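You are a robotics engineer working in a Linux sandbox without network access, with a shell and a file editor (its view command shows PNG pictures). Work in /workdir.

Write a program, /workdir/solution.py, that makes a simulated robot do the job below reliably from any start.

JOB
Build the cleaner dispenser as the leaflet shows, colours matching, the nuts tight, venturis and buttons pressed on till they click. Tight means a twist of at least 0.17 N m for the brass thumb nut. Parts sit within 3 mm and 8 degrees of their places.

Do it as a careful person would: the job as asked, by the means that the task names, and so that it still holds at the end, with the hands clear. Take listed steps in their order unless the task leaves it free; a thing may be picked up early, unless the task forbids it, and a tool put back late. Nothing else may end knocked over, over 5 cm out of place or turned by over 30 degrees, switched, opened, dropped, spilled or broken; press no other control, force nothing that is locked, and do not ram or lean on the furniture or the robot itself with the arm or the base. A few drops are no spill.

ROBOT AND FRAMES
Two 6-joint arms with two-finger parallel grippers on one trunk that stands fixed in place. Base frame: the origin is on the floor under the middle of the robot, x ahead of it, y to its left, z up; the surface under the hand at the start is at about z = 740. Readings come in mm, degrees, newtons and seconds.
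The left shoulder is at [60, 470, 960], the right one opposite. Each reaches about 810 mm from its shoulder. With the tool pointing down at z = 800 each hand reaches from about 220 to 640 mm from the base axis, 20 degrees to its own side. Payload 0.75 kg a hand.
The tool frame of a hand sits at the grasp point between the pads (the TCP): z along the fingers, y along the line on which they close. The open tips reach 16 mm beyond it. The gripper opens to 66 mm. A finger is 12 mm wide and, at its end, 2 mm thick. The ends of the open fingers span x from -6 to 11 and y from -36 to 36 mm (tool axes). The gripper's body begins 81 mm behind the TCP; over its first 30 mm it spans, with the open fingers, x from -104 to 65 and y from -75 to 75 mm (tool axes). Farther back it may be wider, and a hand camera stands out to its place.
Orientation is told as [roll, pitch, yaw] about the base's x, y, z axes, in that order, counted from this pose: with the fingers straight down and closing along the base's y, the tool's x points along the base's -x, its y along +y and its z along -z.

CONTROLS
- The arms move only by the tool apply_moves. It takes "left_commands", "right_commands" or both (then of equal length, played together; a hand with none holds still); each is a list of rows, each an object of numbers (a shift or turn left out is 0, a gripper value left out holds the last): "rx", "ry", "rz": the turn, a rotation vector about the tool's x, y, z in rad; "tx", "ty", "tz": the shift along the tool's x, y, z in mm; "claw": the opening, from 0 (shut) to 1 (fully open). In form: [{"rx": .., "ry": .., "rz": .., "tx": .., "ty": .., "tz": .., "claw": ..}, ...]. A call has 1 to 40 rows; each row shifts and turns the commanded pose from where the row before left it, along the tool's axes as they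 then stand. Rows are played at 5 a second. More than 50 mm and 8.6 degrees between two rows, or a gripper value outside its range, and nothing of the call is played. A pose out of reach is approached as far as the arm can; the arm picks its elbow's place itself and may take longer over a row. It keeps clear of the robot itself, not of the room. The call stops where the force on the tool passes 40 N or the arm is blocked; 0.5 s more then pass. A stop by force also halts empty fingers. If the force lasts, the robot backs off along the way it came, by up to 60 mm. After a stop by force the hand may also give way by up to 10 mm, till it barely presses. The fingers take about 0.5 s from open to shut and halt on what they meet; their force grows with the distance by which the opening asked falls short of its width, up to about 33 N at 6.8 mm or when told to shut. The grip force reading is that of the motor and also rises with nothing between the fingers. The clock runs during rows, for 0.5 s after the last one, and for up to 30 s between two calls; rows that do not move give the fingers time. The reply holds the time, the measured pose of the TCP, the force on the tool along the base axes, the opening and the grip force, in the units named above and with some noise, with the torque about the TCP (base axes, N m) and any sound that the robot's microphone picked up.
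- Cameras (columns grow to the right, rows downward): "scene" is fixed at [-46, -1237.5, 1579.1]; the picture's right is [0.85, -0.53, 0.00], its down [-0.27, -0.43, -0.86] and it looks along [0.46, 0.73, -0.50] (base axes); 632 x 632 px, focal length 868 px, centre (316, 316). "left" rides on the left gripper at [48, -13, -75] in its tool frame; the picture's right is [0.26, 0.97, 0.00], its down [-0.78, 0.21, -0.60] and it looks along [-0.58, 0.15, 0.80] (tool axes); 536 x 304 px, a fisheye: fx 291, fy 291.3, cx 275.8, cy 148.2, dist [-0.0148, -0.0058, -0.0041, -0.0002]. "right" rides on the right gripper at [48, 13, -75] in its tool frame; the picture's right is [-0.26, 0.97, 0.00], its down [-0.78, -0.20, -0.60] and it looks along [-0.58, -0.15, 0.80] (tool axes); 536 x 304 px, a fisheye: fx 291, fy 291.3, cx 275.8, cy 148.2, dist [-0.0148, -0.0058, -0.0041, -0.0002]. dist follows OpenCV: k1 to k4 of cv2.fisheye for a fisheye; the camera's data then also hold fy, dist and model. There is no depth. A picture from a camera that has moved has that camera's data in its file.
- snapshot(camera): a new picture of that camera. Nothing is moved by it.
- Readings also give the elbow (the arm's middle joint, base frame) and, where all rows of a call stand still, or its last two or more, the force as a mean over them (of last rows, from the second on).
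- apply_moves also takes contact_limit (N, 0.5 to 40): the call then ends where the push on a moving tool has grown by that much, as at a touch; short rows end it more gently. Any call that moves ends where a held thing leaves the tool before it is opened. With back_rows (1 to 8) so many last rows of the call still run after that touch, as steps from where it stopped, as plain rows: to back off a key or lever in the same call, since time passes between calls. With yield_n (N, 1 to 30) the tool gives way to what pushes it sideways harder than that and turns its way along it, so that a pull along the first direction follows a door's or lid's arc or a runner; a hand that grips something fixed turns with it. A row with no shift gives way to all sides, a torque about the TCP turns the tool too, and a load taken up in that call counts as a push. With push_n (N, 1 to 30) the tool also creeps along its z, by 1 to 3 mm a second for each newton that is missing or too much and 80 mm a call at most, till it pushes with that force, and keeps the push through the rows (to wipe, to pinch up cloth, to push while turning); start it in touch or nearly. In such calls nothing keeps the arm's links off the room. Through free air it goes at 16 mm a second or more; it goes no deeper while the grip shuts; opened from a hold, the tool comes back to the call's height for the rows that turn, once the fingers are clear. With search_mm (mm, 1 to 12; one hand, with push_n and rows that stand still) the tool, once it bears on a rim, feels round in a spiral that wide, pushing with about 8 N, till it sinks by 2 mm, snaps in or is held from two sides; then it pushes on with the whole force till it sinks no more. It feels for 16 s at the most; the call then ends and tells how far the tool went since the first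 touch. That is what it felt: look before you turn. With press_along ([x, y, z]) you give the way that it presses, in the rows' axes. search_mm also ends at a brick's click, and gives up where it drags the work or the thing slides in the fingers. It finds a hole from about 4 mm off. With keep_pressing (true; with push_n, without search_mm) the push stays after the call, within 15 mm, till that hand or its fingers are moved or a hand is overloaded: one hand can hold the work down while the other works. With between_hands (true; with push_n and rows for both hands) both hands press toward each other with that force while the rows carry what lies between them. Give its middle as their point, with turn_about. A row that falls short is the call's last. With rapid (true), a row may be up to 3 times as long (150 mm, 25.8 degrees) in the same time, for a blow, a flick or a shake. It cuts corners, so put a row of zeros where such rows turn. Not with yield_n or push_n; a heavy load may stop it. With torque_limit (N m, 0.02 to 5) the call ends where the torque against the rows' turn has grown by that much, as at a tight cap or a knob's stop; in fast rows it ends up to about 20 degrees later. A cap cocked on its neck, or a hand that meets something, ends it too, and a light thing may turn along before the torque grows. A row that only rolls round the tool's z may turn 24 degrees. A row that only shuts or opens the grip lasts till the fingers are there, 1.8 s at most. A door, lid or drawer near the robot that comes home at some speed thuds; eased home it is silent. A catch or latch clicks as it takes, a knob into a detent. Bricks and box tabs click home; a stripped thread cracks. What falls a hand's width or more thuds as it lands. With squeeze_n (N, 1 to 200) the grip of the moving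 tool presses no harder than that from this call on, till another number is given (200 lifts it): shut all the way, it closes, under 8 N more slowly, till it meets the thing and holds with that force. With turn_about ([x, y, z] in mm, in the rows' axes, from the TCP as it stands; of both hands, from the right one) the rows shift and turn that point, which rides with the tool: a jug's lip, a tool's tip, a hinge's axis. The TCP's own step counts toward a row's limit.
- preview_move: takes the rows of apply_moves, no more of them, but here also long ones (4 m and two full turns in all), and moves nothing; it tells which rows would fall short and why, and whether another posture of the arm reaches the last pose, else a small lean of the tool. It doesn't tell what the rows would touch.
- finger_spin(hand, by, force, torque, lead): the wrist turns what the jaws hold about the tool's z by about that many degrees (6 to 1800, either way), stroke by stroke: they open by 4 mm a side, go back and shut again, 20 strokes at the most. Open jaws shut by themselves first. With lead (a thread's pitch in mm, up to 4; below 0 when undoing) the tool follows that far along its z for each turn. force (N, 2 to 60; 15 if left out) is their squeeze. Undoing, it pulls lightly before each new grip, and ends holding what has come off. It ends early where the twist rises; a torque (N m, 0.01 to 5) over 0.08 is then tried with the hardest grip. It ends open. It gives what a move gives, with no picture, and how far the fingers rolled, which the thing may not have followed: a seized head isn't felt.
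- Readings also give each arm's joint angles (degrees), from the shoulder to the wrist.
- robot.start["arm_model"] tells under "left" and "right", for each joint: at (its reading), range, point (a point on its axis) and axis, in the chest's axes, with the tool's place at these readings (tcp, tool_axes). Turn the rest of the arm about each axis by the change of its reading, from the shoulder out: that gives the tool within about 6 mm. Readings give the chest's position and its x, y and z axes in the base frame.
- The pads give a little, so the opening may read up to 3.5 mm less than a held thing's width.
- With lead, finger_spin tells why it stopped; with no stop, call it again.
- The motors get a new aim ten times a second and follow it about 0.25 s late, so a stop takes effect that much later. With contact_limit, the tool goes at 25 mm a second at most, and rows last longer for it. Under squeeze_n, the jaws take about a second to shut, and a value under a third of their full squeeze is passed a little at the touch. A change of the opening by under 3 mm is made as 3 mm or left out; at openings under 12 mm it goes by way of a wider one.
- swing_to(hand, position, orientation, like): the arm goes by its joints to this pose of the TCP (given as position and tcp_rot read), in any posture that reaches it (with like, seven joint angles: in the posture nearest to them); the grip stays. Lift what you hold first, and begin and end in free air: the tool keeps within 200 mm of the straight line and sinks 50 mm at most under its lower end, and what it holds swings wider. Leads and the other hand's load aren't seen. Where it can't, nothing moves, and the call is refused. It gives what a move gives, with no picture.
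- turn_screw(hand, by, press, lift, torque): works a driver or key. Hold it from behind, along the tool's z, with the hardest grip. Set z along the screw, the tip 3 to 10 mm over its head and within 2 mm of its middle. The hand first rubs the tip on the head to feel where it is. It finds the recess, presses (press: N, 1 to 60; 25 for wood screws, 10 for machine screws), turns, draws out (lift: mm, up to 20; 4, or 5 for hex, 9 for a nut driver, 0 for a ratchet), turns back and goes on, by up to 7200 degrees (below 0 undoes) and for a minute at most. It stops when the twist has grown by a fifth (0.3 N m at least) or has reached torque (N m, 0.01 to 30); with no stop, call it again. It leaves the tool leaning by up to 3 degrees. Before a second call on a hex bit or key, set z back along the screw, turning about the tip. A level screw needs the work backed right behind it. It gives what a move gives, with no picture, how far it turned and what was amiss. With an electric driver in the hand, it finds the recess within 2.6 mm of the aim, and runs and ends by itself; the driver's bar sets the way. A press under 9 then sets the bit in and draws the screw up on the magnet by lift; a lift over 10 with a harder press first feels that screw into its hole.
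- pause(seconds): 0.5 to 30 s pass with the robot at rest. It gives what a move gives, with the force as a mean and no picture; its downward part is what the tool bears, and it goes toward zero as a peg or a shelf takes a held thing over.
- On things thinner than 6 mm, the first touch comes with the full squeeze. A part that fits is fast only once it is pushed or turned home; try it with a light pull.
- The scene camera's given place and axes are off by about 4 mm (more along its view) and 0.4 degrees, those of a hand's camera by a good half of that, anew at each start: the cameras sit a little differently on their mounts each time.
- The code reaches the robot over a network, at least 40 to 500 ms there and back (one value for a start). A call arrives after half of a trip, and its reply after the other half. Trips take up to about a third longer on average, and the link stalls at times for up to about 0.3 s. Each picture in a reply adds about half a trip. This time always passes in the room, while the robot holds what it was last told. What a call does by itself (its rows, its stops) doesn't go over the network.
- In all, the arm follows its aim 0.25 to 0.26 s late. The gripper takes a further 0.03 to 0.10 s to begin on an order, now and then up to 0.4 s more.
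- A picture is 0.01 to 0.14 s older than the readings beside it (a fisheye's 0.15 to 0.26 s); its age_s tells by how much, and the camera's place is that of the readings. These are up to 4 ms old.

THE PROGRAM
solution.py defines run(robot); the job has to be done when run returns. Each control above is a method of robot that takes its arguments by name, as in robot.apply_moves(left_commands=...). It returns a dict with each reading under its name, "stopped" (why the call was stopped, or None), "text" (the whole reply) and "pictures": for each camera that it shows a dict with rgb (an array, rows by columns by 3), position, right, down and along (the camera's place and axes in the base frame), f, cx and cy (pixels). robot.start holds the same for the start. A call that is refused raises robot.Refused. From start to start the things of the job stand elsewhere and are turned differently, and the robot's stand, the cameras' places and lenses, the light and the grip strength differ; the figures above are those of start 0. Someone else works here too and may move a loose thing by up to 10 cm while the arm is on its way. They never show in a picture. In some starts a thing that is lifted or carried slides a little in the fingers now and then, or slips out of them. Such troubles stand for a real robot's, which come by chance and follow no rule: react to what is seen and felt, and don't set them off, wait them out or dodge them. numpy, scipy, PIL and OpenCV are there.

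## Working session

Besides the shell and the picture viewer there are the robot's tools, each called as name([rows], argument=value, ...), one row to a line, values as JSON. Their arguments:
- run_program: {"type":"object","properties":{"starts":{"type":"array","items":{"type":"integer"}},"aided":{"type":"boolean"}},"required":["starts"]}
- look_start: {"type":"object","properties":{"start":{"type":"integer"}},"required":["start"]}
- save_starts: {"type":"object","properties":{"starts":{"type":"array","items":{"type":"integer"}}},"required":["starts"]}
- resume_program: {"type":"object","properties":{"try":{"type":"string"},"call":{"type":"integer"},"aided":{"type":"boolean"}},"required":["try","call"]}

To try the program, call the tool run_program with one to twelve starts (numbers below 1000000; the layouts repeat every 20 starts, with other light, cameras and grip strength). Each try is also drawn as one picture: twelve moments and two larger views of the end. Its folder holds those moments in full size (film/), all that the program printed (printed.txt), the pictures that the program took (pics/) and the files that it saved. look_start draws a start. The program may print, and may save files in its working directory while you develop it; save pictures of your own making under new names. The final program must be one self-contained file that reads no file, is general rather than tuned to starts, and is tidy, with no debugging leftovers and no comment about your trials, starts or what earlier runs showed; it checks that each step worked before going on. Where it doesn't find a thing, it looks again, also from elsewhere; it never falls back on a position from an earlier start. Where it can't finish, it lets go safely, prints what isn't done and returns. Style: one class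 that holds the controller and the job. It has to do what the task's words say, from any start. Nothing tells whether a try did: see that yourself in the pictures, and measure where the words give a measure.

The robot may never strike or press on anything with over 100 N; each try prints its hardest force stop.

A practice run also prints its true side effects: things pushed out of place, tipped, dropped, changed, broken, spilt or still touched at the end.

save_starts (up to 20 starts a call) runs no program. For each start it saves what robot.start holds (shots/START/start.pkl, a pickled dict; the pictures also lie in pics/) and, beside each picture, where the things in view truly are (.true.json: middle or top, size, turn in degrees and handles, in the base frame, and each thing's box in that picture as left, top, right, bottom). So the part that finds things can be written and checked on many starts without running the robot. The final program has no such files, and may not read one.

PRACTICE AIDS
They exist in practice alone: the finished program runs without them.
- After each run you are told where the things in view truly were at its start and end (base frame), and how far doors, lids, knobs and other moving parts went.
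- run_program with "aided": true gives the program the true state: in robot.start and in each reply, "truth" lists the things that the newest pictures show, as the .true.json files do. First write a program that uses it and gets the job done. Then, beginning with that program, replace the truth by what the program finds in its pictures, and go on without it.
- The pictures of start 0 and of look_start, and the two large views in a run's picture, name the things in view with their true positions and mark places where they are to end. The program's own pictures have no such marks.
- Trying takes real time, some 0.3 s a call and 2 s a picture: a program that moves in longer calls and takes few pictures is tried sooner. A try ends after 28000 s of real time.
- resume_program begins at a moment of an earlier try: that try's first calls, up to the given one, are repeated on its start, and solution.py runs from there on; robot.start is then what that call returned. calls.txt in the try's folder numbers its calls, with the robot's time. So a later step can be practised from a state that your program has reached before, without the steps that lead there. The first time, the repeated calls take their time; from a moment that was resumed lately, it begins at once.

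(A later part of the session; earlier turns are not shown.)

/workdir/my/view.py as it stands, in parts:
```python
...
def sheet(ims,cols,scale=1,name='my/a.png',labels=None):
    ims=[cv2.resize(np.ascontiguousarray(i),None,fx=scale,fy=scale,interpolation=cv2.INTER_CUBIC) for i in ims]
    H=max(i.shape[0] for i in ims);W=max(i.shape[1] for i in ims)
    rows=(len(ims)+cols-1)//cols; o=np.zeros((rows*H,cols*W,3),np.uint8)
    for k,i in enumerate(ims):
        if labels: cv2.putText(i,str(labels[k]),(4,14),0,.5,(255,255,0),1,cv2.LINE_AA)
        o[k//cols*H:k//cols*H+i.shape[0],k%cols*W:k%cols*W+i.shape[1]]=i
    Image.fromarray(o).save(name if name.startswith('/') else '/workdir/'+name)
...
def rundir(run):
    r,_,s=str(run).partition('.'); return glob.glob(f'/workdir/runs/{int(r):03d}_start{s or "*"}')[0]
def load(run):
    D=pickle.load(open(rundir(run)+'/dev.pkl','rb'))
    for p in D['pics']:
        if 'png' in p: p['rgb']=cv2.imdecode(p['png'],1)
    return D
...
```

```bash
cd /workdir; for s in 404 406 409; do echo == $s; grep -nE "DROP|PERCHED|mid |CONFIRM|setback|FOUND|make_handy|Stopped|seek" runs/065_start$s/log.txt | cut -c1-200 | head -70; done
```

```text
== 404
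246:[383 741s] DROP piston green 15/20 [344.8, -58.7, 851.3]
247:setback: the held thing left the tool
250:[385 745s] seek piston green [346.7, -65.0, 796.4]
252:[388 756s] FOUND piston green [418.5, -28.2, 751.8, 100.8, 90.1] pic 56 truth ('green piston', [418.0, -59.0, 752.0], 90)
255:[390 760s] FOUND piston green [417.9, -28.6, 751.9, 97.1, 90.0] pic 57 truth ('green piston', [418.0, -59.0, 752.0], 90)
256:[390 760s] make_handy piston [417.9, -28.6, 751.9, 97.1, 90.0]
269:[410 808s] seek piston green [477.0, 139.8, 740.0]
270:[412 814s] PERCHED? piston green False pic 60
272:[414 818s] FOUND piston green [474.7, 138.2, 755.0, 42.5, 99.8] pic 61 truth ('green piston', [449.0, 118.0, 750.0], 100)
274:[416 823s] PERCHED? piston green False pic 62
276:[418 827s] FOUND piston green [474.6, 138.5, 754.9, 42.3, 99.7] pic 63 truth ('green piston', [449.0, 118.0, 750.0], 100)
277:[418 827s] make_handy piston [474.6, 138.5, 754.9, 42.3, 99.7]
291:[440 869s] seek piston green [469.9, 133.1, 740.0]
293:[442 875s] FOUND piston green [472.4, 132.8, 740.0, 0.0, 0.0] pic 66 truth ('green piston', [467.0, 133.0, 770.0], 0)
296:[444 880s] FOUND piston green [472.1, 132.5, 740.0, 0.0, 0.0] pic 67 truth ('green piston', [467.0, 133.0, 770.0], 0)
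318:[478 933s] seek cover black [699.6, -370.4, 740.0]
320:[481 945s] FOUND cover black [699.4, -369.7, 740.0, 98.2, 0.0] pic 71 truth ('valve cover', [693.0, -371.0, 747.0], 0)
323:[483 950s] FOUND cover black [699.8, -370.0, 740.0, 98.1, 0.0] pic 72 truth ('valve cover', [693.0, -371.0, 747.0], 0)
353:[532 1039s] seek cover black [629.9, -379.8, 740.0]
355:[534 1043s] FOUND cover black [628.9, -379.6, 740.0, 98.0, 0.0] pic 80 truth ('valve cover', [622.0, -381.0, 747.0], 0)
358:[536 1047s] FOUND cover black [629.0, -379.3, 740.0, 98.0, 0.0] pic 81 truth ('valve cover', [622.0, -381.0, 747.0], 0)
441:[729 1463s] DROP nut brass 11/19 [396.9, -211.6, 829.5]
442:setback: the held thing left the tool
445:[732 1469s] seek nut brass [394.9, -212.4, 809.0]
446:[734 1473s] PERCHED? nut brass False pic 98
448:[736 1477s] FOUND nut brass [442.9, -291.3, 740.0, -0.0, 0.0] pic 99 truth None
451:[738 1482s] FOUND nut brass [443.2, -290.9, 740.0, -0.0, 0.0] pic 100 truth None
615:[1048 2087s] DROP button green 7/13 [364.3, -131.0, 849.2]
616:setback: the held thing left the tool
619:[1050 2091s] seek button green [363.8, -131.3, 826.9]
620:[1052 2094s] PERCHED? button green False pic 129
622:[1054 2099s] FOUND button green [418.6, -186.5, 740.0, -0.0, 0.0] pic 130 truth None
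625:[1056 2104s] FOUND button green [418.5, -185.9, 740.0, 0.0, 0.0] pic 131 truth ('green push button', [412.0, -187.0, 749.0], 0)
== 406
252:[382 604s] seek cover black [680.6, -352.6, 740.0]
295:[454 711s] seek cover black [627.0, -357.5, 740.0]
322:[495 780s] DROP nut brass 27/30 [331.6, 100.9, 857.7]
323:setback: the held thing left the tool
326:[497 783s] seek nut brass [330.9, 100.0, 828.5]
327:[500 793s] PERCHED? nut brass False pic 73
328:[502 796s] PERCHED? nut brass False pic 74
329:[504 800s] PERCHED? nut brass False pic 75
332:[545 873s] FOUND nut brass [697.9, -130.7, 740.0, 0.0, 0.0] pic 95 truth None
336:[547 877s] FOUND nut brass [687.2, -141.1, 752.4, -129.4, 90.3] pic 96 truth None
337:[547 877s] make_handy nut [681.6, -189.7, 740.0, 0.0, 0.0]
404:[712 1175s] make_handy nut [687.1, -141.2, 752.4, -129.4, 90.3]
417:[732 1215s] seek nut brass [562.6, -291.5, 740.0]
419:[734 1221s] FOUND nut brass [555.0, -272.2, 752.1, 139.8, 90.0] pic 114 truth None
422:[736 1224s] FOUND nut brass [554.7, -272.3, 752.2, -69.3, 89.5] pic 115 truth None
423:[736 1224s] make_handy nut [554.7, -272.3, 752.2, -69.3, 89.5]
437:[758 1259s] seek nut brass [558.5, -279.3, 740.0]
439:[760 1265s] FOUND nut brass [558.8, -279.7, 740.0, 0.0, 0.0] pic 118 truth None
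442:[762 1268s] FOUND nut brass [558.5, -279.9, 740.0, -0.0, 0.0] pic 119 truth None
542:[975 1630s] DROP spring wire 9/14 [355.2, -102.8, 855.6]
543:setback: the held thing left the tool
546:[977 1634s] seek spring wire [355.4, -103.2, 832.6]
548:[979 1637s] FOUND spring wire [470.2, -109.0, 748.0, -138.7, 90.5] pic 139 truth ('return spring', [463.0, -103.0, 748.0], 90)
551:[981 1641s] FOUND spring wire [470.0, -110.4, 747.6, -129.3, 90.2] pic 140 truth ('return spring', [463.0, -103.0, 748.0], 90)
552:[981 1641s] make_handy spring [470.0, -110.4, 747.6, -129.3, 90.2]
565:[1000 1675s] seek spring wire [473.0, -175.4, 740.0]
567:[1002 1680s] FOUND spring wire [474.6, -175.6, 748.1, 119.7, 89.5] pic 143 truth ('return spring', [457.0, -166.0, 748.0], 90)
570:[1004 1683s] PERCHED? spring wire False pic 144
572:[1006 1687s] PERCHED? spring wire False pic 145
574:[1008 1691s] FOUND spring wire [472.9, -175.9, 748.2, -77.2, 90.5] pic 146 truth ('return spring', [457.0, -166.0, 748.0], 90)
575:[1008 1691s] make_handy spring [472.9, -175.9, 748.2, -77.2, 90.5]
588:[1027 1722s] seek spring wire [470.8, -166.5, 740.0]
590:[1029 1726s] FOUND spring wire [470.7, -169.9, 740.0, 0.0, 0.0] pic 149 truth ('return spring', [457.0, -171.0, 751.0], 0)
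593:[1031 1730s] FOUND spring wire [470.9, -169.8, 740.0, 0.0, 0.0] pic 150 truth ('return spring', [457.0, -171.0, 751.0], 0)
660:[1130 1865s] DROP button green 14/16 [338.0, -80.2, 862.1]
661:setback: the held thing left the tool
664:[1132 1868s] seek button green [336.8, -81.7, 838.5]
665:[1134 1871s] PERCHED? button green False pic 161
666:[1136 1875s] PERCHED? button green False pic 162
667:[1138 1878s] PERCHED? button green False pic 163
670:setback: a button is not to be found
672:[1212 2011s] seek button green [336.8, -81.7, 838.5]
673:[1215 2019s] PERCHED? button green False pic 200
674:[1217 2023s] PERCHED? button green False pic 201
675:[1219 2026s] PERCHED? button green False pic 202
678:setback: a button is not to be found
680:[1293 2159s] seek button green [336.8, -81.7, 838.5]
681:[1296 2167s] PERCHED? button green False pic 239
682:[1298 2171s] PERCHED? button green False pic 240
683:[1300 2175s] PERCHED? button green False pic 241
686:setback: a button is not to be found
688:[1374 2308s] seek button green [336.8, -81.7, 838.5]
689:[1377 2316s] PERCHED? button green False pic 278
690:[1379 2319s] PERCHED? button green False pic 279
691:[1381 2323s] PERCHED? button green False pic 280
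694:setback: a button is not to be found
696:[1455 2456s] seek button green [336.8, -81.7, 838.5]
697:[1458 2464s] PERCHED? button green False pic 317
698:[1460 2467s] PERCHED? button green False pic 318
699:[1462 2471s] PERCHED? button green False pic 319
702:setback: a button is not to be found
704:[1536 2604s] seek button green [336.8, -81.7, 838.5]
705:[1539 2612s] PERCHED? button green False pic 356
706:[1541 2615s] PERCHED? button green False pic 357
707:[1543 2619s] PERCHED? button green False pic 358
710:setback: a button is not to be found
712:[1617 2751s] seek button green [336.8, -81.7, 838.5]
713:[1620 2760s] PERCHED? button green False pic 395
714:[1622 2763s] PERCHED? button green False pic 396
715:[1624 2767s] PERCHED? button green False pic 397
== 409
104:[165 300s] DROP venturi white 16/19 [280.6, 57.2, 811.5]
105:setback: the held thing left the tool
108:[168 305s] seek venturi white [277.9, 56.4, 785.9]
110:[170 310s] PERCHED? venturi white False pic 38
112:[172 322s] PERCHED? venturi white [281.4, 45.8, 760.2, -60.9, 63.3] pic 39
113:[172 322s]    mid [277.9, 60.3, 769.7] truth venturi [278.0, 59.0, 771.0] 65
118:[176 334s] CONFIRM [279.9, 46.7, 761.9, -60.6, 63.7]
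119:[176 334s] make_handy venturi [279.9, 46.7, 761.9, -60.6, 63.7]
132:[195 366s] seek venturi white [444.1, 135.1, 740.0]
134:[197 370s] FOUND venturi white [441.9, 136.0, 750.0, 143.4, 90.4] pic 44 truth ('venturi', [438.0, 149.0, 750.0], 90)
137:[199 374s] FOUND venturi white [442.4, 135.8, 750.0, 146.5, 90.3] pic 45 truth ('venturi', [438.0, 149.0, 750.0], 90)
183:[264 458s] make_handy venturi [442.4, 135.8, 750.0, 145.4, 90.3]
198:[289 495s] seek venturi white [443.4, 159.3, 740.0]
200:[291 500s] FOUND venturi white [444.2, 160.8, 740.0, -83.3, 0.0] pic 54 truth ('venturi', [440.0, 156.0, 756.0], 0)
203:[293 503s] FOUND venturi white [444.6, 160.5, 740.0, -83.3, 0.0] pic 55 truth ('venturi', [440.0, 156.0, 756.0], 0)
236:[343 575s] DROP tip yellow 14/22 [333.9, 69.8, 856.5]
237:setback: the held thing left the tool
240:[345 578s] seek tip yellow [334.5, 67.2, 823.8]
241:[347 582s] PERCHED? tip yellow False pic 60
243:[349 585s] FOUND tip yellow [445.4, 104.2, 747.4, 64.0, 90.1] pic 61 truth ('yellow metering tip', [439.0, 86.0, 748.0], 90)
246:[351 589s] FOUND tip yellow [445.4, 104.4, 747.2, 67.2, 90.1] pic 62 truth ('yellow metering tip', [439.0, 86.0, 748.0], 90)
247:[351 589s] make_handy tip [445.4, 104.4, 747.2, 67.2, 90.1]
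260:[370 626s] seek tip yellow [434.1, 135.6, 740.0]
262:[372 632s] FOUND tip yellow [428.9, 138.0, 747.4, 49.2, 90.0] pic 65 truth ('yellow metering tip', [436.0, 149.0, 747.0], 90)
265:[374 635s] FOUND tip yellow [429.2, 137.8, 747.4, -103.4, 90.0] pic 66 truth ('yellow metering tip', [436.0, 149.0, 747.0], 90)
266:[374 635s] make_handy tip [429.2, 137.8, 747.4, -103.4, 90.0]
279:[393 669s] seek tip yellow [435.7, 152.7, 740.0]
281:[395 674s] FOUND tip yellow [435.1, 156.6, 740.9, 0.0, 0.0] pic 69 truth ('yellow metering tip', [438.0, 152.0, 755.0], 0)
284:[397 677s] FOUND tip yellow [435.4, 156.5, 740.7, 0.0, 0.0] pic 70 truth ('yellow metering tip', [438.0, 152.0, 755.0], 0)
308:[430 727s] DROP tip purple 17/25 [325.4, 13.5, 856.2]
309:setback: the held thing left the tool
312:[432 730s] seek tip purple [325.4, 12.2, 822.3]
314:[434 733s] FOUND tip purple [427.6, -45.6, 747.1, 95.9, 89.6] pic 75 truth ('purple metering tip', [424.0, -32.0, 748.0], 90)
317:[437 743s] FOUND tip purple [425.9, -43.3, 747.3, 96.3, 89.9] pic 76 truth ('purple metering tip', [424.0, -32.0, 748.0], 90)
318:[437 743s] make_handy tip [425.9, -43.3, 747.3, 96.3, 89.9]
331:[457 782s] seek tip purple [433.2, 135.6, 740.0]
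333:[459 787s] FOUND tip purple [441.3, 133.2, 747.4, 65.2, 89.9] pic 79 truth ('purple metering tip', [449.0, 144.0, 747.0], 90)
336:[461 790s] FOUND tip purple [441.8, 133.4, 747.4, 68.5, 89.8] pic 80 truth ('purple metering tip', [449.0, 144.0, 747.0], 90)
337:[461 790s] make_handy tip [441.8, 133.4, 747.4, 68.5, 89.8]
350:[480 824s] seek tip purple [449.2, 149.1, 740.0]
352:[482 829s] FOUND tip purple [448.7, 153.6, 741.1, 0.0, 0.0] pic 83 truth ('purple metering tip', [451.0, 149.0, 755.0], 0)
355:[484 832s] FOUND tip purple [448.9, 153.5, 741.2, 0.0, 0.0] pic 84 truth ('purple metering tip', [451.0, 149.0, 755.0], 0)
379:[517 881s] DROP tip orange 15/25 [367.6, -13.7, 853.3]
380:setback: the held thing left the tool
383:[519 884s] seek tip orange [368.2, -15.0, 820.6]
385:[522 894s] FOUND tip orange [438.4, 27.4, 747.1, 52.2, 89.9] pic 89 truth ('orange metering tip', [444.0, 36.0, 748.0], 90)
388:[525 905s] FOUND tip orange [437.8, 24.3, 747.2, 67.6, 89.7] pic 90 truth ('orange metering tip', [444.0, 36.0, 748.0], 90)
389:[525 905s] make_handy tip [437.8, 24.3, 747.2, 67.6, 89.7]
402:[544 937s] seek tip orange [433.8, 135.7, 740.0]
404:[546 942s] FOUND tip orange [430.6, 137.6, 747.4, 59.8, 90.0] pic 93 truth ('orange metering tip', [438.0, 148.0, 748.0], 90)
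407:[548 946s] FOUND tip orange [431.5, 137.4, 747.4, 67.3, 89.8] pic 94 truth ('orange metering tip', [438.0, 148.0, 748.0], 90)
408:[548 946s] make_handy tip [431.5, 137.4, 747.4, 67.3, 89.8]
421:[567 979s] seek tip orange [438.0, 152.9, 740.0]
423:[569 984s] FOUND tip orange [437.8, 156.3, 741.0, 0.0, 0.0] pic 97 truth ('orange metering tip', [440.0, 152.0, 755.0], 0)
426:[571 987s] FOUND tip orange [437.6, 156.7, 741.0, 0.0, 0.0] pic 98 truth ('orange metering tip', [440.0, 152.0, 755.0], 0)
487:[668 1115s] DROP piston green 9/16 [394.3, -31.6, 844.2]
488:setback: the held thing left the tool
491:[671 1120s] seek piston green [394.8, -33.8, 790.6]
493:[674 1130s] FOUND piston green [478.3, 7.8, 752.1, -73.5, 89.9] pic 109 truth ('green piston', [490.0, -25.0, 752.0], 90)
496:[677 1140s] FOUND piston green [476.9, 6.4, 751.9, 110.7, 90.2] pic 110 truth ('green piston', [490.0, -25.0, 752.0], 90)
497:[677 1140s] make_handy piston [476.9, 6.4, 751.9, 110.7, 90.2]
510:[696 1172s] seek piston green [472.6, 143.8, 740.0]
511:[698 1178s] PERCHED? piston green False pic 113
513:[700 1181s] FOUND piston green [472.4, 145.1, 751.9, -125.9, 89.9] pic 114 truth ('green piston', [456.0, 117.0, 752.0], 90)
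515:[702 1185s] PERCHED? piston green False pic 115
517:[704 1188s] FOUND piston green [472.4, 144.9, 751.9, -126.1, 89.8] pic 116 truth ('green piston', [456.0, 117.0, 752.0], 90)
518:[704 1188s] make_handy piston [472.4, 144.9, 751.9, -126.1, 89.8]
533:[729 1224s] seek piston green [468.1, 137.0, 740.0]
535:[731 1230s] FOUND piston green [470.1, 137.4, 740.0, 0.0, 0.0] pic 119 truth ('green piston', [471.0, 134.0, 770.0], 0)
538:[733 1234s] FOUND piston green [470.8, 136.8, 740.0, 0.0, 0.0] pic 120 truth ('green piston', [471.0, 134.0, 770.0], 0)
```

```bash
cd /workdir; grep -n "STEP install_button_red" runs/065_start409/log.txt; awk '/STEP install_spring/ && !f {f=1} f' runs/065_start409/log.txt | grep -E "DROP|PERCHED|mid |CONFIRM|setback|FOUND|make_handy|Stopped|seek|STEP|pick|feel_in|left " | cut -c1-190 | head -90
```

```text
928:[1379 2350s] STEP install_button_red_-68.0
[1159 1969s] STEP install_spring_wire_-68.0
[1159 1969s] pick right spring wire [463.0, -476.3, 740.0, 0.0, 0.0] tilt 4 w 16.4 cost 0.1
[1189 2010s]   left spring wire [0.1, 0.1, 0.1, 0.3, 0.5, -0.0]
[1189 2010s] STEP install_spring_wire_0.0
[1189 2010s] pick right spring wire [415.1, -355.9, 740.0, 0.0, 0.0] tilt 0 w 16.4 cost 0.0
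[1198 2028s] DROP spring wire 15/19 [346.3, -38.2, 865.7]
setback: the held thing left the tool
[1200 2031s] seek spring wire [346.1, -38.7, 840.3]
[1202 2034s] PERCHED? spring wire [269.2, -45.1, 769.9, -52.1, 144.1] pic 170
[1202 2034s]    mid [267.7, -39.0, 761.2] truth venturi [282.0, -27.0, 764.0] 0
[1206 2047s] CONFIRM [263.8, -34.7, 763.7, -46.7, 153.1]
[1208 2052s] PERCHED? spring wire [245.8, -112.3, 797.8, 166.2, 125.5] pic 173
[1208 2052s]    mid [249.3, -104.4, 791.5] truth orange metering tip [288.0, -95.0, 785.0] 0
[1212 2064s] CONFIRM [240.7, -112.7, 794.1, 165.8, 106.4]
[1212 2064s] make_handy spring [240.7, -112.7, 794.1, 165.8, 106.4]
[1212 2064s] pick right spring wire [240.7, -112.7, 794.1, 165.8, 106.4] tilt 70 w 16.4 cost 13.8
setback: the spring is not where it was
[1218 2081s] seek spring wire [240.7, -112.7, 794.1]
[1220 2085s] PERCHED? spring wire False pic 177
[1222 2092s] PERCHED? spring wire [252.8, -147.2, 807.5, -89.8, 107.0] pic 178
[1222 2092s]    mid [262.6, -143.9, 804.3] truth orange metering tip [288.0, -95.0, 785.0] 0
[1226 2102s] CONFIRM False
[1228 2105s] PERCHED? spring wire [180.7, -159.0, 884.7, -99.3, 152.0] pic 181
[1228 2105s]    mid [179.6, -154.0, 875.2] truth orange metering tip [288.0, -95.0, 785.0] 0
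[1230 2113s] CONFIRM False
[1240 2130s] FOUND spring wire [440.3, -111.7, 748.1, 153.1, 89.9] pic 187 truth ('return spring', [429.0, -115.0, 748.0], 90)
[1242 2134s] FOUND spring wire [419.9, -112.6, 747.6, 97.1, 90.0] pic 188 truth ('return spring', [429.0, -115.0, 748.0], 90)
[1242 2134s] pick right spring wire [329.4, -264.3, 740.0, -0.0, 0.0] tilt 0 w 16.4 cost 0.0
[1272 2172s]   left spring wire [0.4, 0.2, -0.0, 0.5, 0.8, 0.0]
[1272 2172s] STEP install_spring_wire_68.0
[1272 2172s] make_handy spring [419.8, -112.6, 747.6, 98.9, 90.0]
[1272 2172s] pick right spring wire [419.8, -112.6, 747.6, 98.9, 90.0] tilt 86 w 16.4 cost 6.2
[1294 2212s] seek spring wire [441.3, -130.5, 740.0]
[1296 2218s] FOUND spring wire [444.3, -131.6, 748.1, -63.8, 90.1] pic 194 truth ('return spring', [439.0, -126.0, 748.0], 90)
[1298 2221s] FOUND spring wire [446.5, -130.4, 748.3, -60.4, 90.7] pic 195 truth ('return spring', [439.0, -126.0, 748.0], 90)
[1298 2221s] make_handy spring [446.5, -130.4, 748.3, -60.4, 90.7]
[1298 2221s] pick right spring wire [446.5, -130.4, 748.3, -60.4, 90.7] tilt 87 w 16.4 cost 8.2
setback: the spring is not where it was
[1304 2240s] seek spring wire [446.5, -130.4, 748.3]
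[1306 2245s] FOUND spring wire [443.5, -131.6, 747.9, 100.4, 89.8] pic 197 truth ('return spring', [439.0, -126.0, 748.0], 90)
[1308 2249s] FOUND spring wire [443.8, -131.2, 748.0, 107.2, 89.7] pic 198 truth ('return spring', [439.0, -126.0, 748.0], 90)
[1308 2249s] make_handy spring [443.8, -131.2, 748.0, 107.2, 89.7]
[1308 2249s] pick right spring wire [443.8, -131.2, 748.0, 107.2, 89.7] tilt 66 w 16.4 cost 26.6
[1330 2281s] seek spring wire [442.1, -121.4, 740.0]
[1332 2287s] FOUND spring wire [443.4, -123.3, 740.0, -0.0, 0.0] pic 201 truth ('return spring', [441.0, -128.0, 751.0], 180)
[1334 2290s] FOUND spring wire [443.6, -123.1, 740.0, -0.0, 0.0] pic 202 truth ('return spring', [441.0, -128.0, 751.0], 180)
[1334 2290s] pick right spring wire [443.6, -123.1, 740.0, -0.0, 0.0] tilt 0 w 16.4 cost 0.0
[1343 2304s] DROP spring wire 6/11 [368.9, -96.3, 861.1]
setback: the held thing left the tool
[1345 2307s] seek spring wire [366.8, -97.4, 834.6]
[1347 2310s] FOUND spring wire [446.0, -125.8, 740.0, -0.0, 0.0] pic 204 truth ('return spring', [443.0, -131.0, 751.0], 180)
[1349 2314s] FOUND spring wire [445.8, -125.7, 740.0, 0.0, 0.0] pic 205 truth ('return spring', [443.0, -131.0, 751.0], 180)
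[1349 2314s] pick right spring wire [445.8, -125.7, 740.0, 0.0, 0.0] tilt 0 w 16.4 cost 0.0
[1379 2350s]   left spring wire [-0.8, 0.3, -0.0, 0.5, 1.0, -0.0]
[1379 2350s] STEP install_button_red_-68.0
[1379 2350s] pick right button red [546.0, -434.4, 739.9, 0.0, 0.0] tilt 4 w 30.7 cost 0.2
[1415 2397s]   left button red [0.6, -1.8, 0.5, -0.6, -0.2, 0.0]
[1415 2397s] STEP install_button_blue_0.0
[1415 2397s] pick right button blue [503.9, -288.0, 740.0, -0.0, 0.0] tilt 0 w 30.7 cost 0.0
[1424 2414s] DROP button blue 11/17 [371.4, -67.8, 852.4]
setback: the held thing left the tool
[1426 2417s] seek button blue [370.4, -68.3, 828.8]
[1428 2420s] PERCHED? button blue False pic 213
[1430 2424s] FOUND button blue [458.4, -91.8, 757.5, 180.0, 179.7] pic 214 truth None
[1432 2427s] FOUND button blue [458.4, -92.0, 757.6, 180.0, 179.0] pic 215 truth None
[1432 2427s] make_handy button [458.4, -92.0, 757.6, 180.0, 179.0]
[1432 2427s] pick right button blue [458.4, -92.0, 757.6, 180.0, 179.0] tilt 159 w 30.7 cost 28.0
[1451 2458s] seek button blue [461.3, -100.0, 740.0]
[1453 2464s] FOUND button blue [470.2, -101.0, 755.3, -76.0, 90.9] pic 218 truth ('blue push button', [466.0, -97.0, 756.0], 90)
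[1455 2467s] FOUND button blue [465.5, -84.0, 755.3, -75.2, 89.9] pic 219 truth ('blue push button', [466.0, -97.0, 756.0], 90)
[1455 2467s] make_handy button [465.5, -84.0, 755.3, -75.2, 89.9]
[1455 2467s] pick right button blue [465.5, -84.0, 755.3, -75.2, 89.9] tilt -90 w 30.7 cost 3.2
[1474 2500s] seek button blue [452.7, -126.6, 740.0]
[1476 2505s] FOUND button blue [457.3, -143.0, 755.3, -78.0, 91.2] pic 222 truth ('blue push button', [453.0, -139.0, 756.0], 90)
[1478 2508s] FOUND button blue [453.7, -125.7, 755.3, -79.9, 89.9] pic 223 truth ('blue push button', [453.0, -139.0, 756.0], 90)
[1478 2508s] make_handy button [453.7, -125.7, 755.3, -79.9, 89.9]
[1478 2508s] pick right button blue [453.7, -125.7, 755.3, -79.9, 89.9] tilt -42 w 30.7 cost 18.8
[1497 2539s] seek button blue [456.5, -133.3, 740.0]
[1499 2545s] FOUND button blue [457.3, -132.3, 740.0, -0.0, 0.0] pic 226 truth ('blue push button', [455.0, -137.0, 749.0], 180)
[1501 2548s] FOUND button blue [457.1, -131.7, 740.0, -0.0, 0.0] pic 227 truth ('blue push button', [455.0, -137.0, 749.0], 180)
[1501 2548s] pick right button blue [457.1, -131.7, 740.0, -0.0, 0.0] tilt 0 w 30.7 cost 0.0
[1528 2597s]     feel_in [-1.7, 2.5, 13.4, 0.9, 1.1, -0.1] -> [-1.6, 3.4, 13.3, 1.6, 2.1, -1.3]
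[1538 2624s]     feel_in [-2.7, 0.4, 13.8, 0.8, 1.1, 0.2] -> [-3.7, 2.1, 14.8, 1.6, 1.8, -0.4]
[1548 2650s]     feel_in [-3.3, 3.4, 13.4, 0.9, 1.4, 0.1] -> [-4.0, 4.9, 13.5, 1.8, 1.8, 0.2]
[1558 2677s]     feel_in [-2.1, 2.5, 14.3, 0.8, 1.2, -0.1] -> [-0.7, 3.0, 14.1, 1.5, 2.2, -0.5]
[1568 2703s]     feel_in [-4.9, 1.6, 13.9, 0.9, 1.5, -0.1] -> [-4.5, 2.2, 14.0, 0.9, 2.1, -1.7]
setback: the button does not enter its place
[1582 2721s] pick right button blue [456.1, -59.0, 740.0, 0.1, 0.0] tilt 0 w 30.7 cost 0.0
[1609 2770s]     feel_in [-2.2, 0.7, 13.2, 0.7, 1.3, -0.0] -> [-3.4, 1.8, 12.8, 1.1, 1.5, -2.0]
[1619 2797s]     feel_in [-1.6, 0.3, 13.1, 0.7, 1.1, -0.0] -> [-2.5, 1.1, 13.2, 1.1, 1.6, -0.9]
```

```bash
cd /workdir/my; cat pv.py; python3 pv.py 65.402 43 46 3 1; cp a.png b.png; python3 pv.py 65.406 161 164 3 1; python3 -c "
import cv2,numpy as np
a=cv2.imread('b.png'); b=cv2.imread('a.png'); print(a.shape,b.shape); cv2.imwrite('c.png',np.vstack([a,b]))"
```

```text
# pv.py RUN.START FROM TO cols scale [crop]: the program's own pictures
import sys,glob,os,cv2,numpy as np
from view import sheet,rundir
from PIL import Image
d=rundir(sys.argv[1]); fs=sorted((int(os.path.basename(f).split('_')[0]),f) for f in glob.glob(d+'/pics/*.png'))
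fs=[(n,f) for n,f in fs if int(sys.argv[2])<=n<=int(sys.argv[3])]
ims=[np.array(Image.open(f).convert('RGB')) for _,f in fs]
if 'crop' in sys.argv: ims=[i[:220,140:410] for i in ims]
sheet(ims,int(sys.argv[4]),float(sys.argv[5]),labels=[os.path.basename(f)[:-4] for _,f in fs])
(304, 1608, 3) (304, 1608, 3)
```

```bash
cd /workdir/my; cat view.py; cat > dv.py <<'EOF'
# dv.py RUN.START cols scale idx... : dev pictures by index
import sys,pickle,cv2,numpy as np
from view import sheet,rundir
D=pickle.load(open(rundir(sys.argv[1])+'/dev.pkl','rb'))['pics']
ix=[int(a) for a in sys.argv[4:] if a!='crop']
ims=[cv2.imdecode(D[i]['png'],1) for i in ix]
if 'crop' in sys.argv: ims=[i[50:250,170:380] for i in ims]
sheet(ims,int(sys.argv[2]),float(sys.argv[3]),labels=[str(i) for i in ix])
EOF
python3 dv.py 65.409 4 1.8 214 215 218 219 222 223 226 227 crop
```

```text
import sys,pickle,numpy as np,cv2
from PIL import Image
def sheet(ims,cols,scale=1,name='my/a.png',labels=None):
    ims=[cv2.resize(np.ascontiguousarray(i),None,fx=scale,fy=scale,interpolation=cv2.INTER_CUBIC) for i in ims]
    H=max(i.shape[0] for i in ims);W=max(i.shape[1] for i in ims)
    rows=(len(ims)+cols-1)//cols; o=np.zeros((rows*H,cols*W,3),np.uint8)
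    for k,i in enumerate(ims):
        if labels: cv2.putText(i,str(labels[k]),(4,14),0,.5,(255,255,0),1,cv2.LINE_AA)
        o[k//cols*H:k//cols*H+i.shape[0],k%cols*W:k%cols*W+i.shape[1]]=i
    Image.fromarray(o).save(name if name.startswith('/') else '/workdir/'+name)
import glob
def rundir(run):
    r,_,s=str(run).partition('.'); return glob.glob(f'/workdir/runs/{int(r):03d}_start{s or "*"}')[0]
def load(run):
    D=pickle.load(open(rundir(run)+'/dev.pkl','rb'))
    for p in D['pics']:
        if 'png' in p: p['rgb']=cv2.imdecode(p['png'],1)
    return D
if __name__=='__main__':
    # RUN "[idx]" cols scale [crop] [nofit]
    import glob
    D=load(sys.argv[1])['pics']
    ix=[i%len(D) for i in eval(sys.argv[2]) if i<len(D)]; s=float(sys.argv[4]); ims=[]
    for i in ix:
        im=cv2.resize(np.ascontiguousarray(D[i]['rgb']),None,fx=s,fy=s,interpolation=cv2.INTER_CUBIC)
        if 'nofit' not in sys.argv:
            for px,tr in D[i].get('fits',[]):
                for u,t in zip(px,tr): cv2.circle(im,tuple(map(int,np.round((u+.5)*s-.5))),0 if s<1.5 else 1,(0,255,0) if t>.5 else (255,0,255),-1)
        if 'crop' in sys.argv: im=im[:int(200*s),int(160*s):int(390*s)]
        ims.append(im)
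    sheet(ims,int(sys.argv[3]),1,labels=[f"{i} {D[i].get('tag','')}" for i in ix])
```

View /workdir/my/a.png

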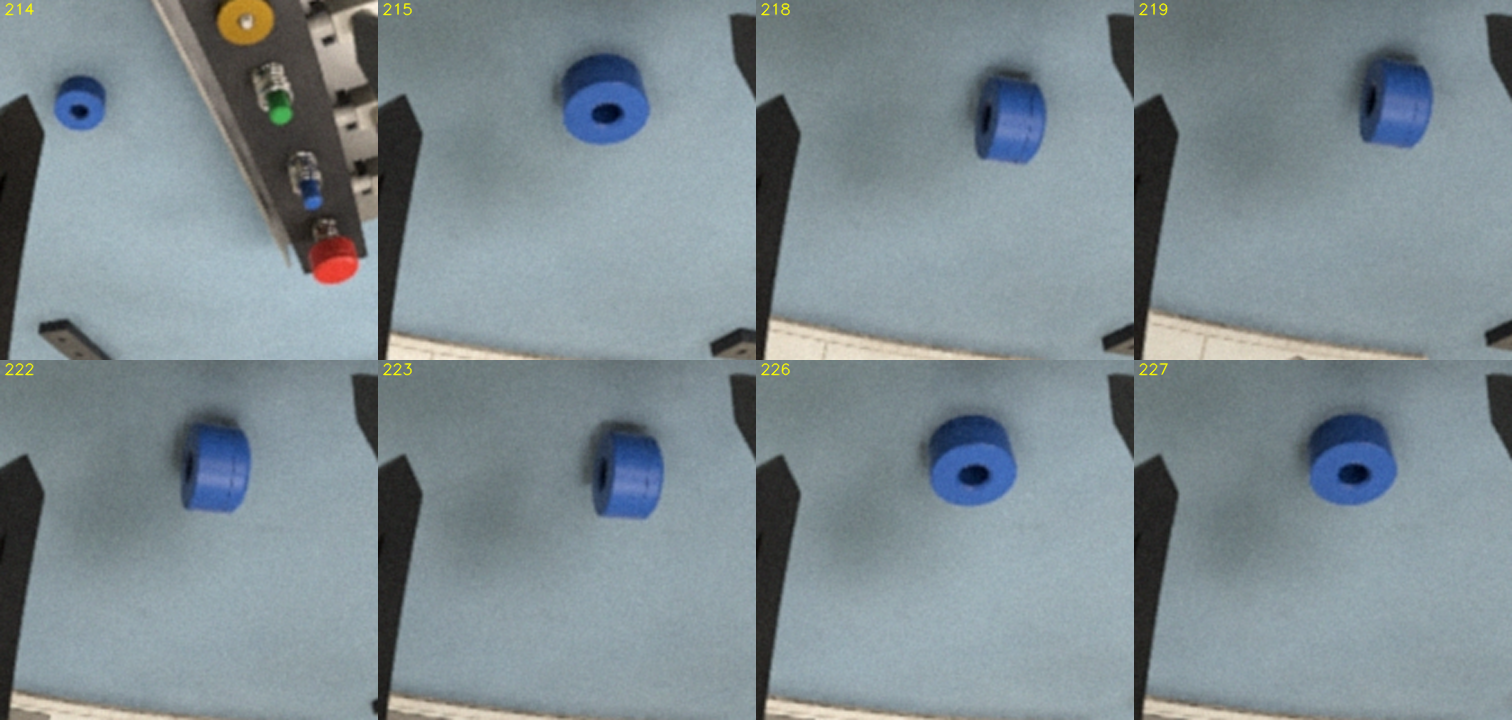

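```bash
cd /workdir; cat src/b_parts.py
```

```text
# ---------------------------------------------------------------- the parts, in mm, standing on z = 0

COLOURS = {
    "table": (112, 134, 148), "steel": (142, 134, 120), "wall": (95, 90, 85), "stud": (190, 185, 175),
    "grey": (66, 64, 62), "hole": (20, 20, 20), "black": (50, 47, 45), "white": (200, 192, 180),
    "brass": (160, 112, 35), "red": (172, 48, 38), "blue": (48, 82, 150), "green": (52, 120, 60),
    "yellow": (205, 155, 30), "purple": (105, 48, 135), "orange": (200, 85, 28), "wire": (150, 148, 142),
    "port": (95, 88, 80), "knurl": (70, 58, 30), "bore": (62, 48, 20)}
HUES = {"red": -29, "orange": 0, "yellow": 21, "green": 112, "blue": -175, "purple": -111}
COLOURS.update({"dark " + name: np.multiply(COLOURS[name], 0.35) for name in HUES})
# Each channel's place along the chassis, its colour and that of its metering tip.
CHANNELS = [(-68.0, "red", "yellow"), (0.0, "blue", "purple"), (68.0, "green", "orange")]
STUDS = (-110.0, 110.0)
VALVE_ROW, LABEL_ROW, VENTURI_ROW = 47.0, -69.9, -8.9
PLATE_TOP, VALVE_TOP = 9.0, 41.0


def block(colour, x, y, z, drawn=True):
    return np.mean([x, y, z], 1), np.ptp([x, y, z], axis=1) / 2, (0, 0, 0), colour, drawn


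def rod(colour, radius, span, at=(0, 0), axis=2, drawn=True):
    return (np.insert(np.array(at, float), axis, np.mean(span)), np.insert([radius * 1.0] * 2, axis, np.ptp(span) / 2),
            np.arange(3) != axis, colour, drawn)


def spot(colour, radius, z, at=(0, 0), layer=1):
    return rod(colour, radius, (z, z + 0.02 * layer), at)


def paint_of(colour):
    """The group of colours that a picture tells apart."""
    hue = colour.split()[-1]
    return "yellow" if hue in ("brass", "knurl", "bore") else hue if hue in HUES else "plain"


def skin_of(centre, half, across, gap):
    """Points on the surface of a piece, about a gap apart."""
    lines = [np.linspace(-1, 1, int(2 * size / gap) + 2) for size in half]
    if not across.any():
        points = np.array(list(product(*lines)))
        return centre + half * points[np.abs(points).max(1) == 1]
    axis = int(np.argmin(across))
    ring = np.linspace(0, 2 * np.pi, max(12, int(6 * half[axis - 1] / gap)), endpoint=False)
    levels = [(1, level) for level in lines[axis]] + [(0.5, -1), (0.5, 1)]
    circle = np.c_[np.cos(ring), np.sin(ring)]
    return centre + half * np.vstack([np.insert(size * circle, axis, level, 1) for size, level in levels])


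def make_solid(pieces):
    """A shape made of blocks and rods, with what is needed to draw it and to keep clear of it."""
    centre, half, across, names, drawn = (np.array(column) for column in zip(*pieces))
    low, high = (centre - half).min(0), (centre + half).max(0)
    across = across.astype(bool)
    shapes = list(zip(centre, half, across))
    skins = [skin_of(*shape, 8 if shape[1][:2].min() > 50 else 4) for shape in shapes if shape[1].min() > 0.2]
    return SimpleNamespace(
        centre=centre, half=half, across=across, round=across.any(1), radius=(half * across).max(1),
        colour=np.array([COLOURS[name] for name in names], float), drawn=drawn, glints="wire" in names,
        low=low, high=high, middle=(low + high) / 2, extent=np.linalg.norm(high - low) / 2, skin=np.vstack(skins),
        hulls=[(paint_of(name), skin_of(*shape, 45)) for name, shape in zip(names, shapes)])


def chassis_pieces():
    pieces = [block("steel", (-135, 135), (-83, 87), (6, PLATE_TOP), False),
              block("wall", (-135, 135), (84.5, 87), (PLATE_TOP, 30), False),
              rod("grey", 7.9, (-135.5, 110), (VALVE_ROW, 19), 0), rod("brass", 11, (-151, -135.5), (VALVE_ROW, 19), 0)]
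    for x, colour, _ in CHANNELS:
        at = (x, VALVE_ROW)
        pieces += [rod("grey", 19, (PLATE_TOP, VALVE_TOP), at), spot(colour, 18.5, VALVE_TOP, at),
                   spot("grey", 14.6, VALVE_TOP, at, 2), spot("hole", 12.5, VALVE_TOP, at, 3),
                   block(colour, (x - 28.65, x + 28.65), (LABEL_ROW - 9, LABEL_ROW + 9), (PLATE_TOP, PLATE_TOP + 0.05))]
        for (y, gap), side in product(((11.2, 7.6), (-28.7, 6.7)), (-1, 1)):
            pieces.append(block("black", (x + side * gap, x + side * (gap + 3)), (y - 3.25, y + 3.25), (PLATE_TOP, 24)))
    for x in STUDS:
        at = (x, VALVE_ROW)
        pieces += [rod("grey", 8.7, (PLATE_TOP, VALVE_TOP), at), rod("stud", 2.95, (VALVE_TOP, 60), at)]
    return pieces


@lru_cache(maxsize=None)
def solid_of(kind, colour, state="loose"):
    """The model of a part; some look different when seated or tumbled."""
    pieces = {
        "chassis": chassis_pieces(),
        "venturi": [block(colour, (-9.9, 9.9), (-15.8, 15.8), (0.7, 20)),
                    rod(colour, 8.45, (20, 32)), spot("port", 4.3, 32),
                    rod(colour, 6.95, (15.8, 33.5), (0, 10.5), 1), rod(colour, 5.8, (-47, -15.8), (0, 10.5), 1)],
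        "tip": [rod(colour, 3.9, (0, 12)), rod(colour, 7.5, (12.2, 22)), rod(colour, 3.9, (22, 31))],
        "piston": [rod(colour, 12, (0.5, 18.5)), rod(colour, 4.8, (18.5, 59.3))],
        "seated piston": [spot(colour, 11.5, 21.1), rod(colour, 4.8, (21.1, 59.3))],
        "cover": [block(colour, (-125.8, 125.8), (-25.9, 25.9), (0, 14.5)),
                  *(spot("hole", 5.5, 14.5, (x, 0)) for x, _, _ in CHANNELS),
                  *(spot("hole", 3.45, 14.5, (x, 0)) for x in STUDS)],
        "nut": [rod("knurl", 6.5, (0, 4), drawn=False), rod("knurl", 11.9, (4, 13.6), drawn=False),
                spot(colour, 12, 13.6), spot("bore", 3.5, 13.6, layer=2)],
        "tumbled nut": [rod(colour, 6.3, (0, 4)), rod(colour, 11.7, (4, 13.6)),
                        spot("bore", 3.3, -0.02), spot("bore", 3.3, 13.6)],
        "spring": [rod(colour, 8.2, (0, 21.5))],
        "button": [rod(colour, 15, (0.5, 8)), rod(colour, 15.35, (8, 16.6)), spot("dark " + colour, 5, 0.48)],
        "rack": [block(colour, (-60, 60), (-18, 18), (0, 15))]}
    return make_solid(pieces.get(f"{state} {kind}", pieces[kind]))


def lying(degrees, height):
    return pose(turn([0, np.radians(degrees), 0]), height * UP)


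def make_things(first_slot):
    """All that the job needs, not yet found. A thing's slot is its place among the estimated unknowns."""
    valves = [colour for _, colour, _ in CHANNELS]
    stock = {"chassis": ["steel"], "rack": ["black"], "cover": ["black"], "venturi": ["white"] * 3, "piston": valves,
             "tip": [tip for _, _, tip in CHANNELS], "nut": ["brass"] * 2, "spring": ["wire"] * 3, "button": valves}
    parts = [(kind, colour) for kind, colours in stock.items() for colour in colours]
    return [SimpleNamespace(kind=kind, colour=colour, solid=solid_of(kind, colour), slot=first_slot + 6 * number,
                            holder=None, frame=None, last=None, seated=False, fitted=False)
            for number, (kind, colour) in enumerate(parts)]


ROUND_KINDS = ("tip", "piston", "nut", "spring", "button")
TUMBLED = {
    "venturi": [lying(90, 10), lying(-90, 10)], "tip": [lying(90, 7.5)], "piston": [lying(90, 12), lying(100, 15.1)],
    "spring": [lying(90, 8.2)], "button": [lying(90, 15.3), lying(180, 17.5)], "nut": [lying(90, 12), lying(180, 14)]}
# The tilts from which a part's pose is sought where it may lie any way.
PERCHES = {"venturi": (-90, -45, 0, 45, 90), "tip": (0, 45, 90), "piston": (0, 35, 65, 90, 115),
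           "spring": (0, 90), "button": (0, 45, 90, 135, 180), "nut": (0, 45, 90, 135, 180)}
PERCH_TRIES = 90


def underside(thing, frame):
    return carry(frame, thing.solid.skin)[:, 2].min()


def is_perched(thing, frame):
    """Whether a thing rests on something higher than the table."""
    return underside(thing, frame) > TABLE + 5


def jolted(thing, frame, eye, dice):
    """A pose turned a little by chance, and shifted along the line of sight."""
    middle = carry(frame, thing.solid.middle)
    moved = middle + dice.normal(0, 9) * unit(middle - eye) + dice.normal(0, 2, 3)
    return pose(turn(dice.normal(0, 0.3, 3)), moved) @ shift(*-middle) @ frame


def resting_spread(thing, frame):
    """How unsure the pose of a thing is that has just been found, or let go."""
    if is_perched(thing, frame):
        return [6, 6, 10, 14, 14, 10]
    if is_upright(frame):
        return [3, 3, 1.5 if thing.kind == "tip" else 0.15, 0.1, 0.1, 0.1 if thing.kind in ROUND_KINDS else 5]
    return [3, 3, 0.5, 1, 1, 8]


# A finger's outline in the tool's frame, counted from its pad.
FINGER_CONTOUR = [(16.92, 19.7, -25), (8.64, 0.37, 17.6), (-1.35, 0, 16.55), (-21.53, 5.54, -40)]
KNUCKLE = [(20, -39), (26, -42), (29.5, -48), (29, -54), (21, -60), (19, -80), (0, -80)]
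FINGER_HULLS = [FINGER_CONTOUR + [(-25, 7, -60), (19.6, 26, -40), (19.6, 5, -39), (10, 12, -70)],
                [(x, y, z) for y in (5, 25) for x, z in KNUCKLE]]

# How high each part sits on the chassis, and how high it is when it first meets what takes it.
SEATS = {"venturi": (8, 23.5), "tip": (29, 40), "piston": (20, 41), "cover": (31.3, 70), "nut": (46, 63),
         "spring": (46.3, 79.5), "button": (68, 79.5)}
ENTRY_SHIFTS = {"venturi": (0, -1.1), "nut": (0.6, -0.2)}
TRIAL_SHIFTS = [(0, 0), (0, 0), (0, -1.2), (0, 1.2), (1.3, 0), (-1.3, 0)]
PRESSING_FORCES = (10, 17, 23, 28, 32, 42)
LEFT_HAND_KINDS = ("venturi", "tip", "rack", "piston")
# Where both arms reach the chassis from above.
BUILD_PLACE = standing(286, -12, -90)
DRAGGING_FORCES = (2.0, 3.5, 5.0, 7.0, 9.0)
HOOKING_REACH, RAKING_FORCE = 668.0, 5.0
THREAD_LENGTH = 7.4
NUT_WIDTH, POST_WIDTH = 24.0, 17.4
LONG_STROKE, SLOW_STROKE = 162.0, 27.0
# Twists, in N m.
SNUG, TIGHT, WRIST_FRICTION = 0.17, (0.26, 0.2), 0.11
# The leaflet: each step's part, its colour and its place along the chassis.
STEPS = [*(("venturi", "white", x) for x, _, _ in CHANNELS),
         *(("tip", colour, x) for x, _, colour in CHANNELS),
         *(("piston", colour, x) for x, colour, _ in CHANNELS),
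         ("cover", "black", 0.0),
         *(("nut", "brass", x) for x in STUDS),
         *(("spring", "wire", x) for x, _, _ in CHANNELS),
         *(("button", colour, x) for x, colour, _ in CHANNELS)]
```

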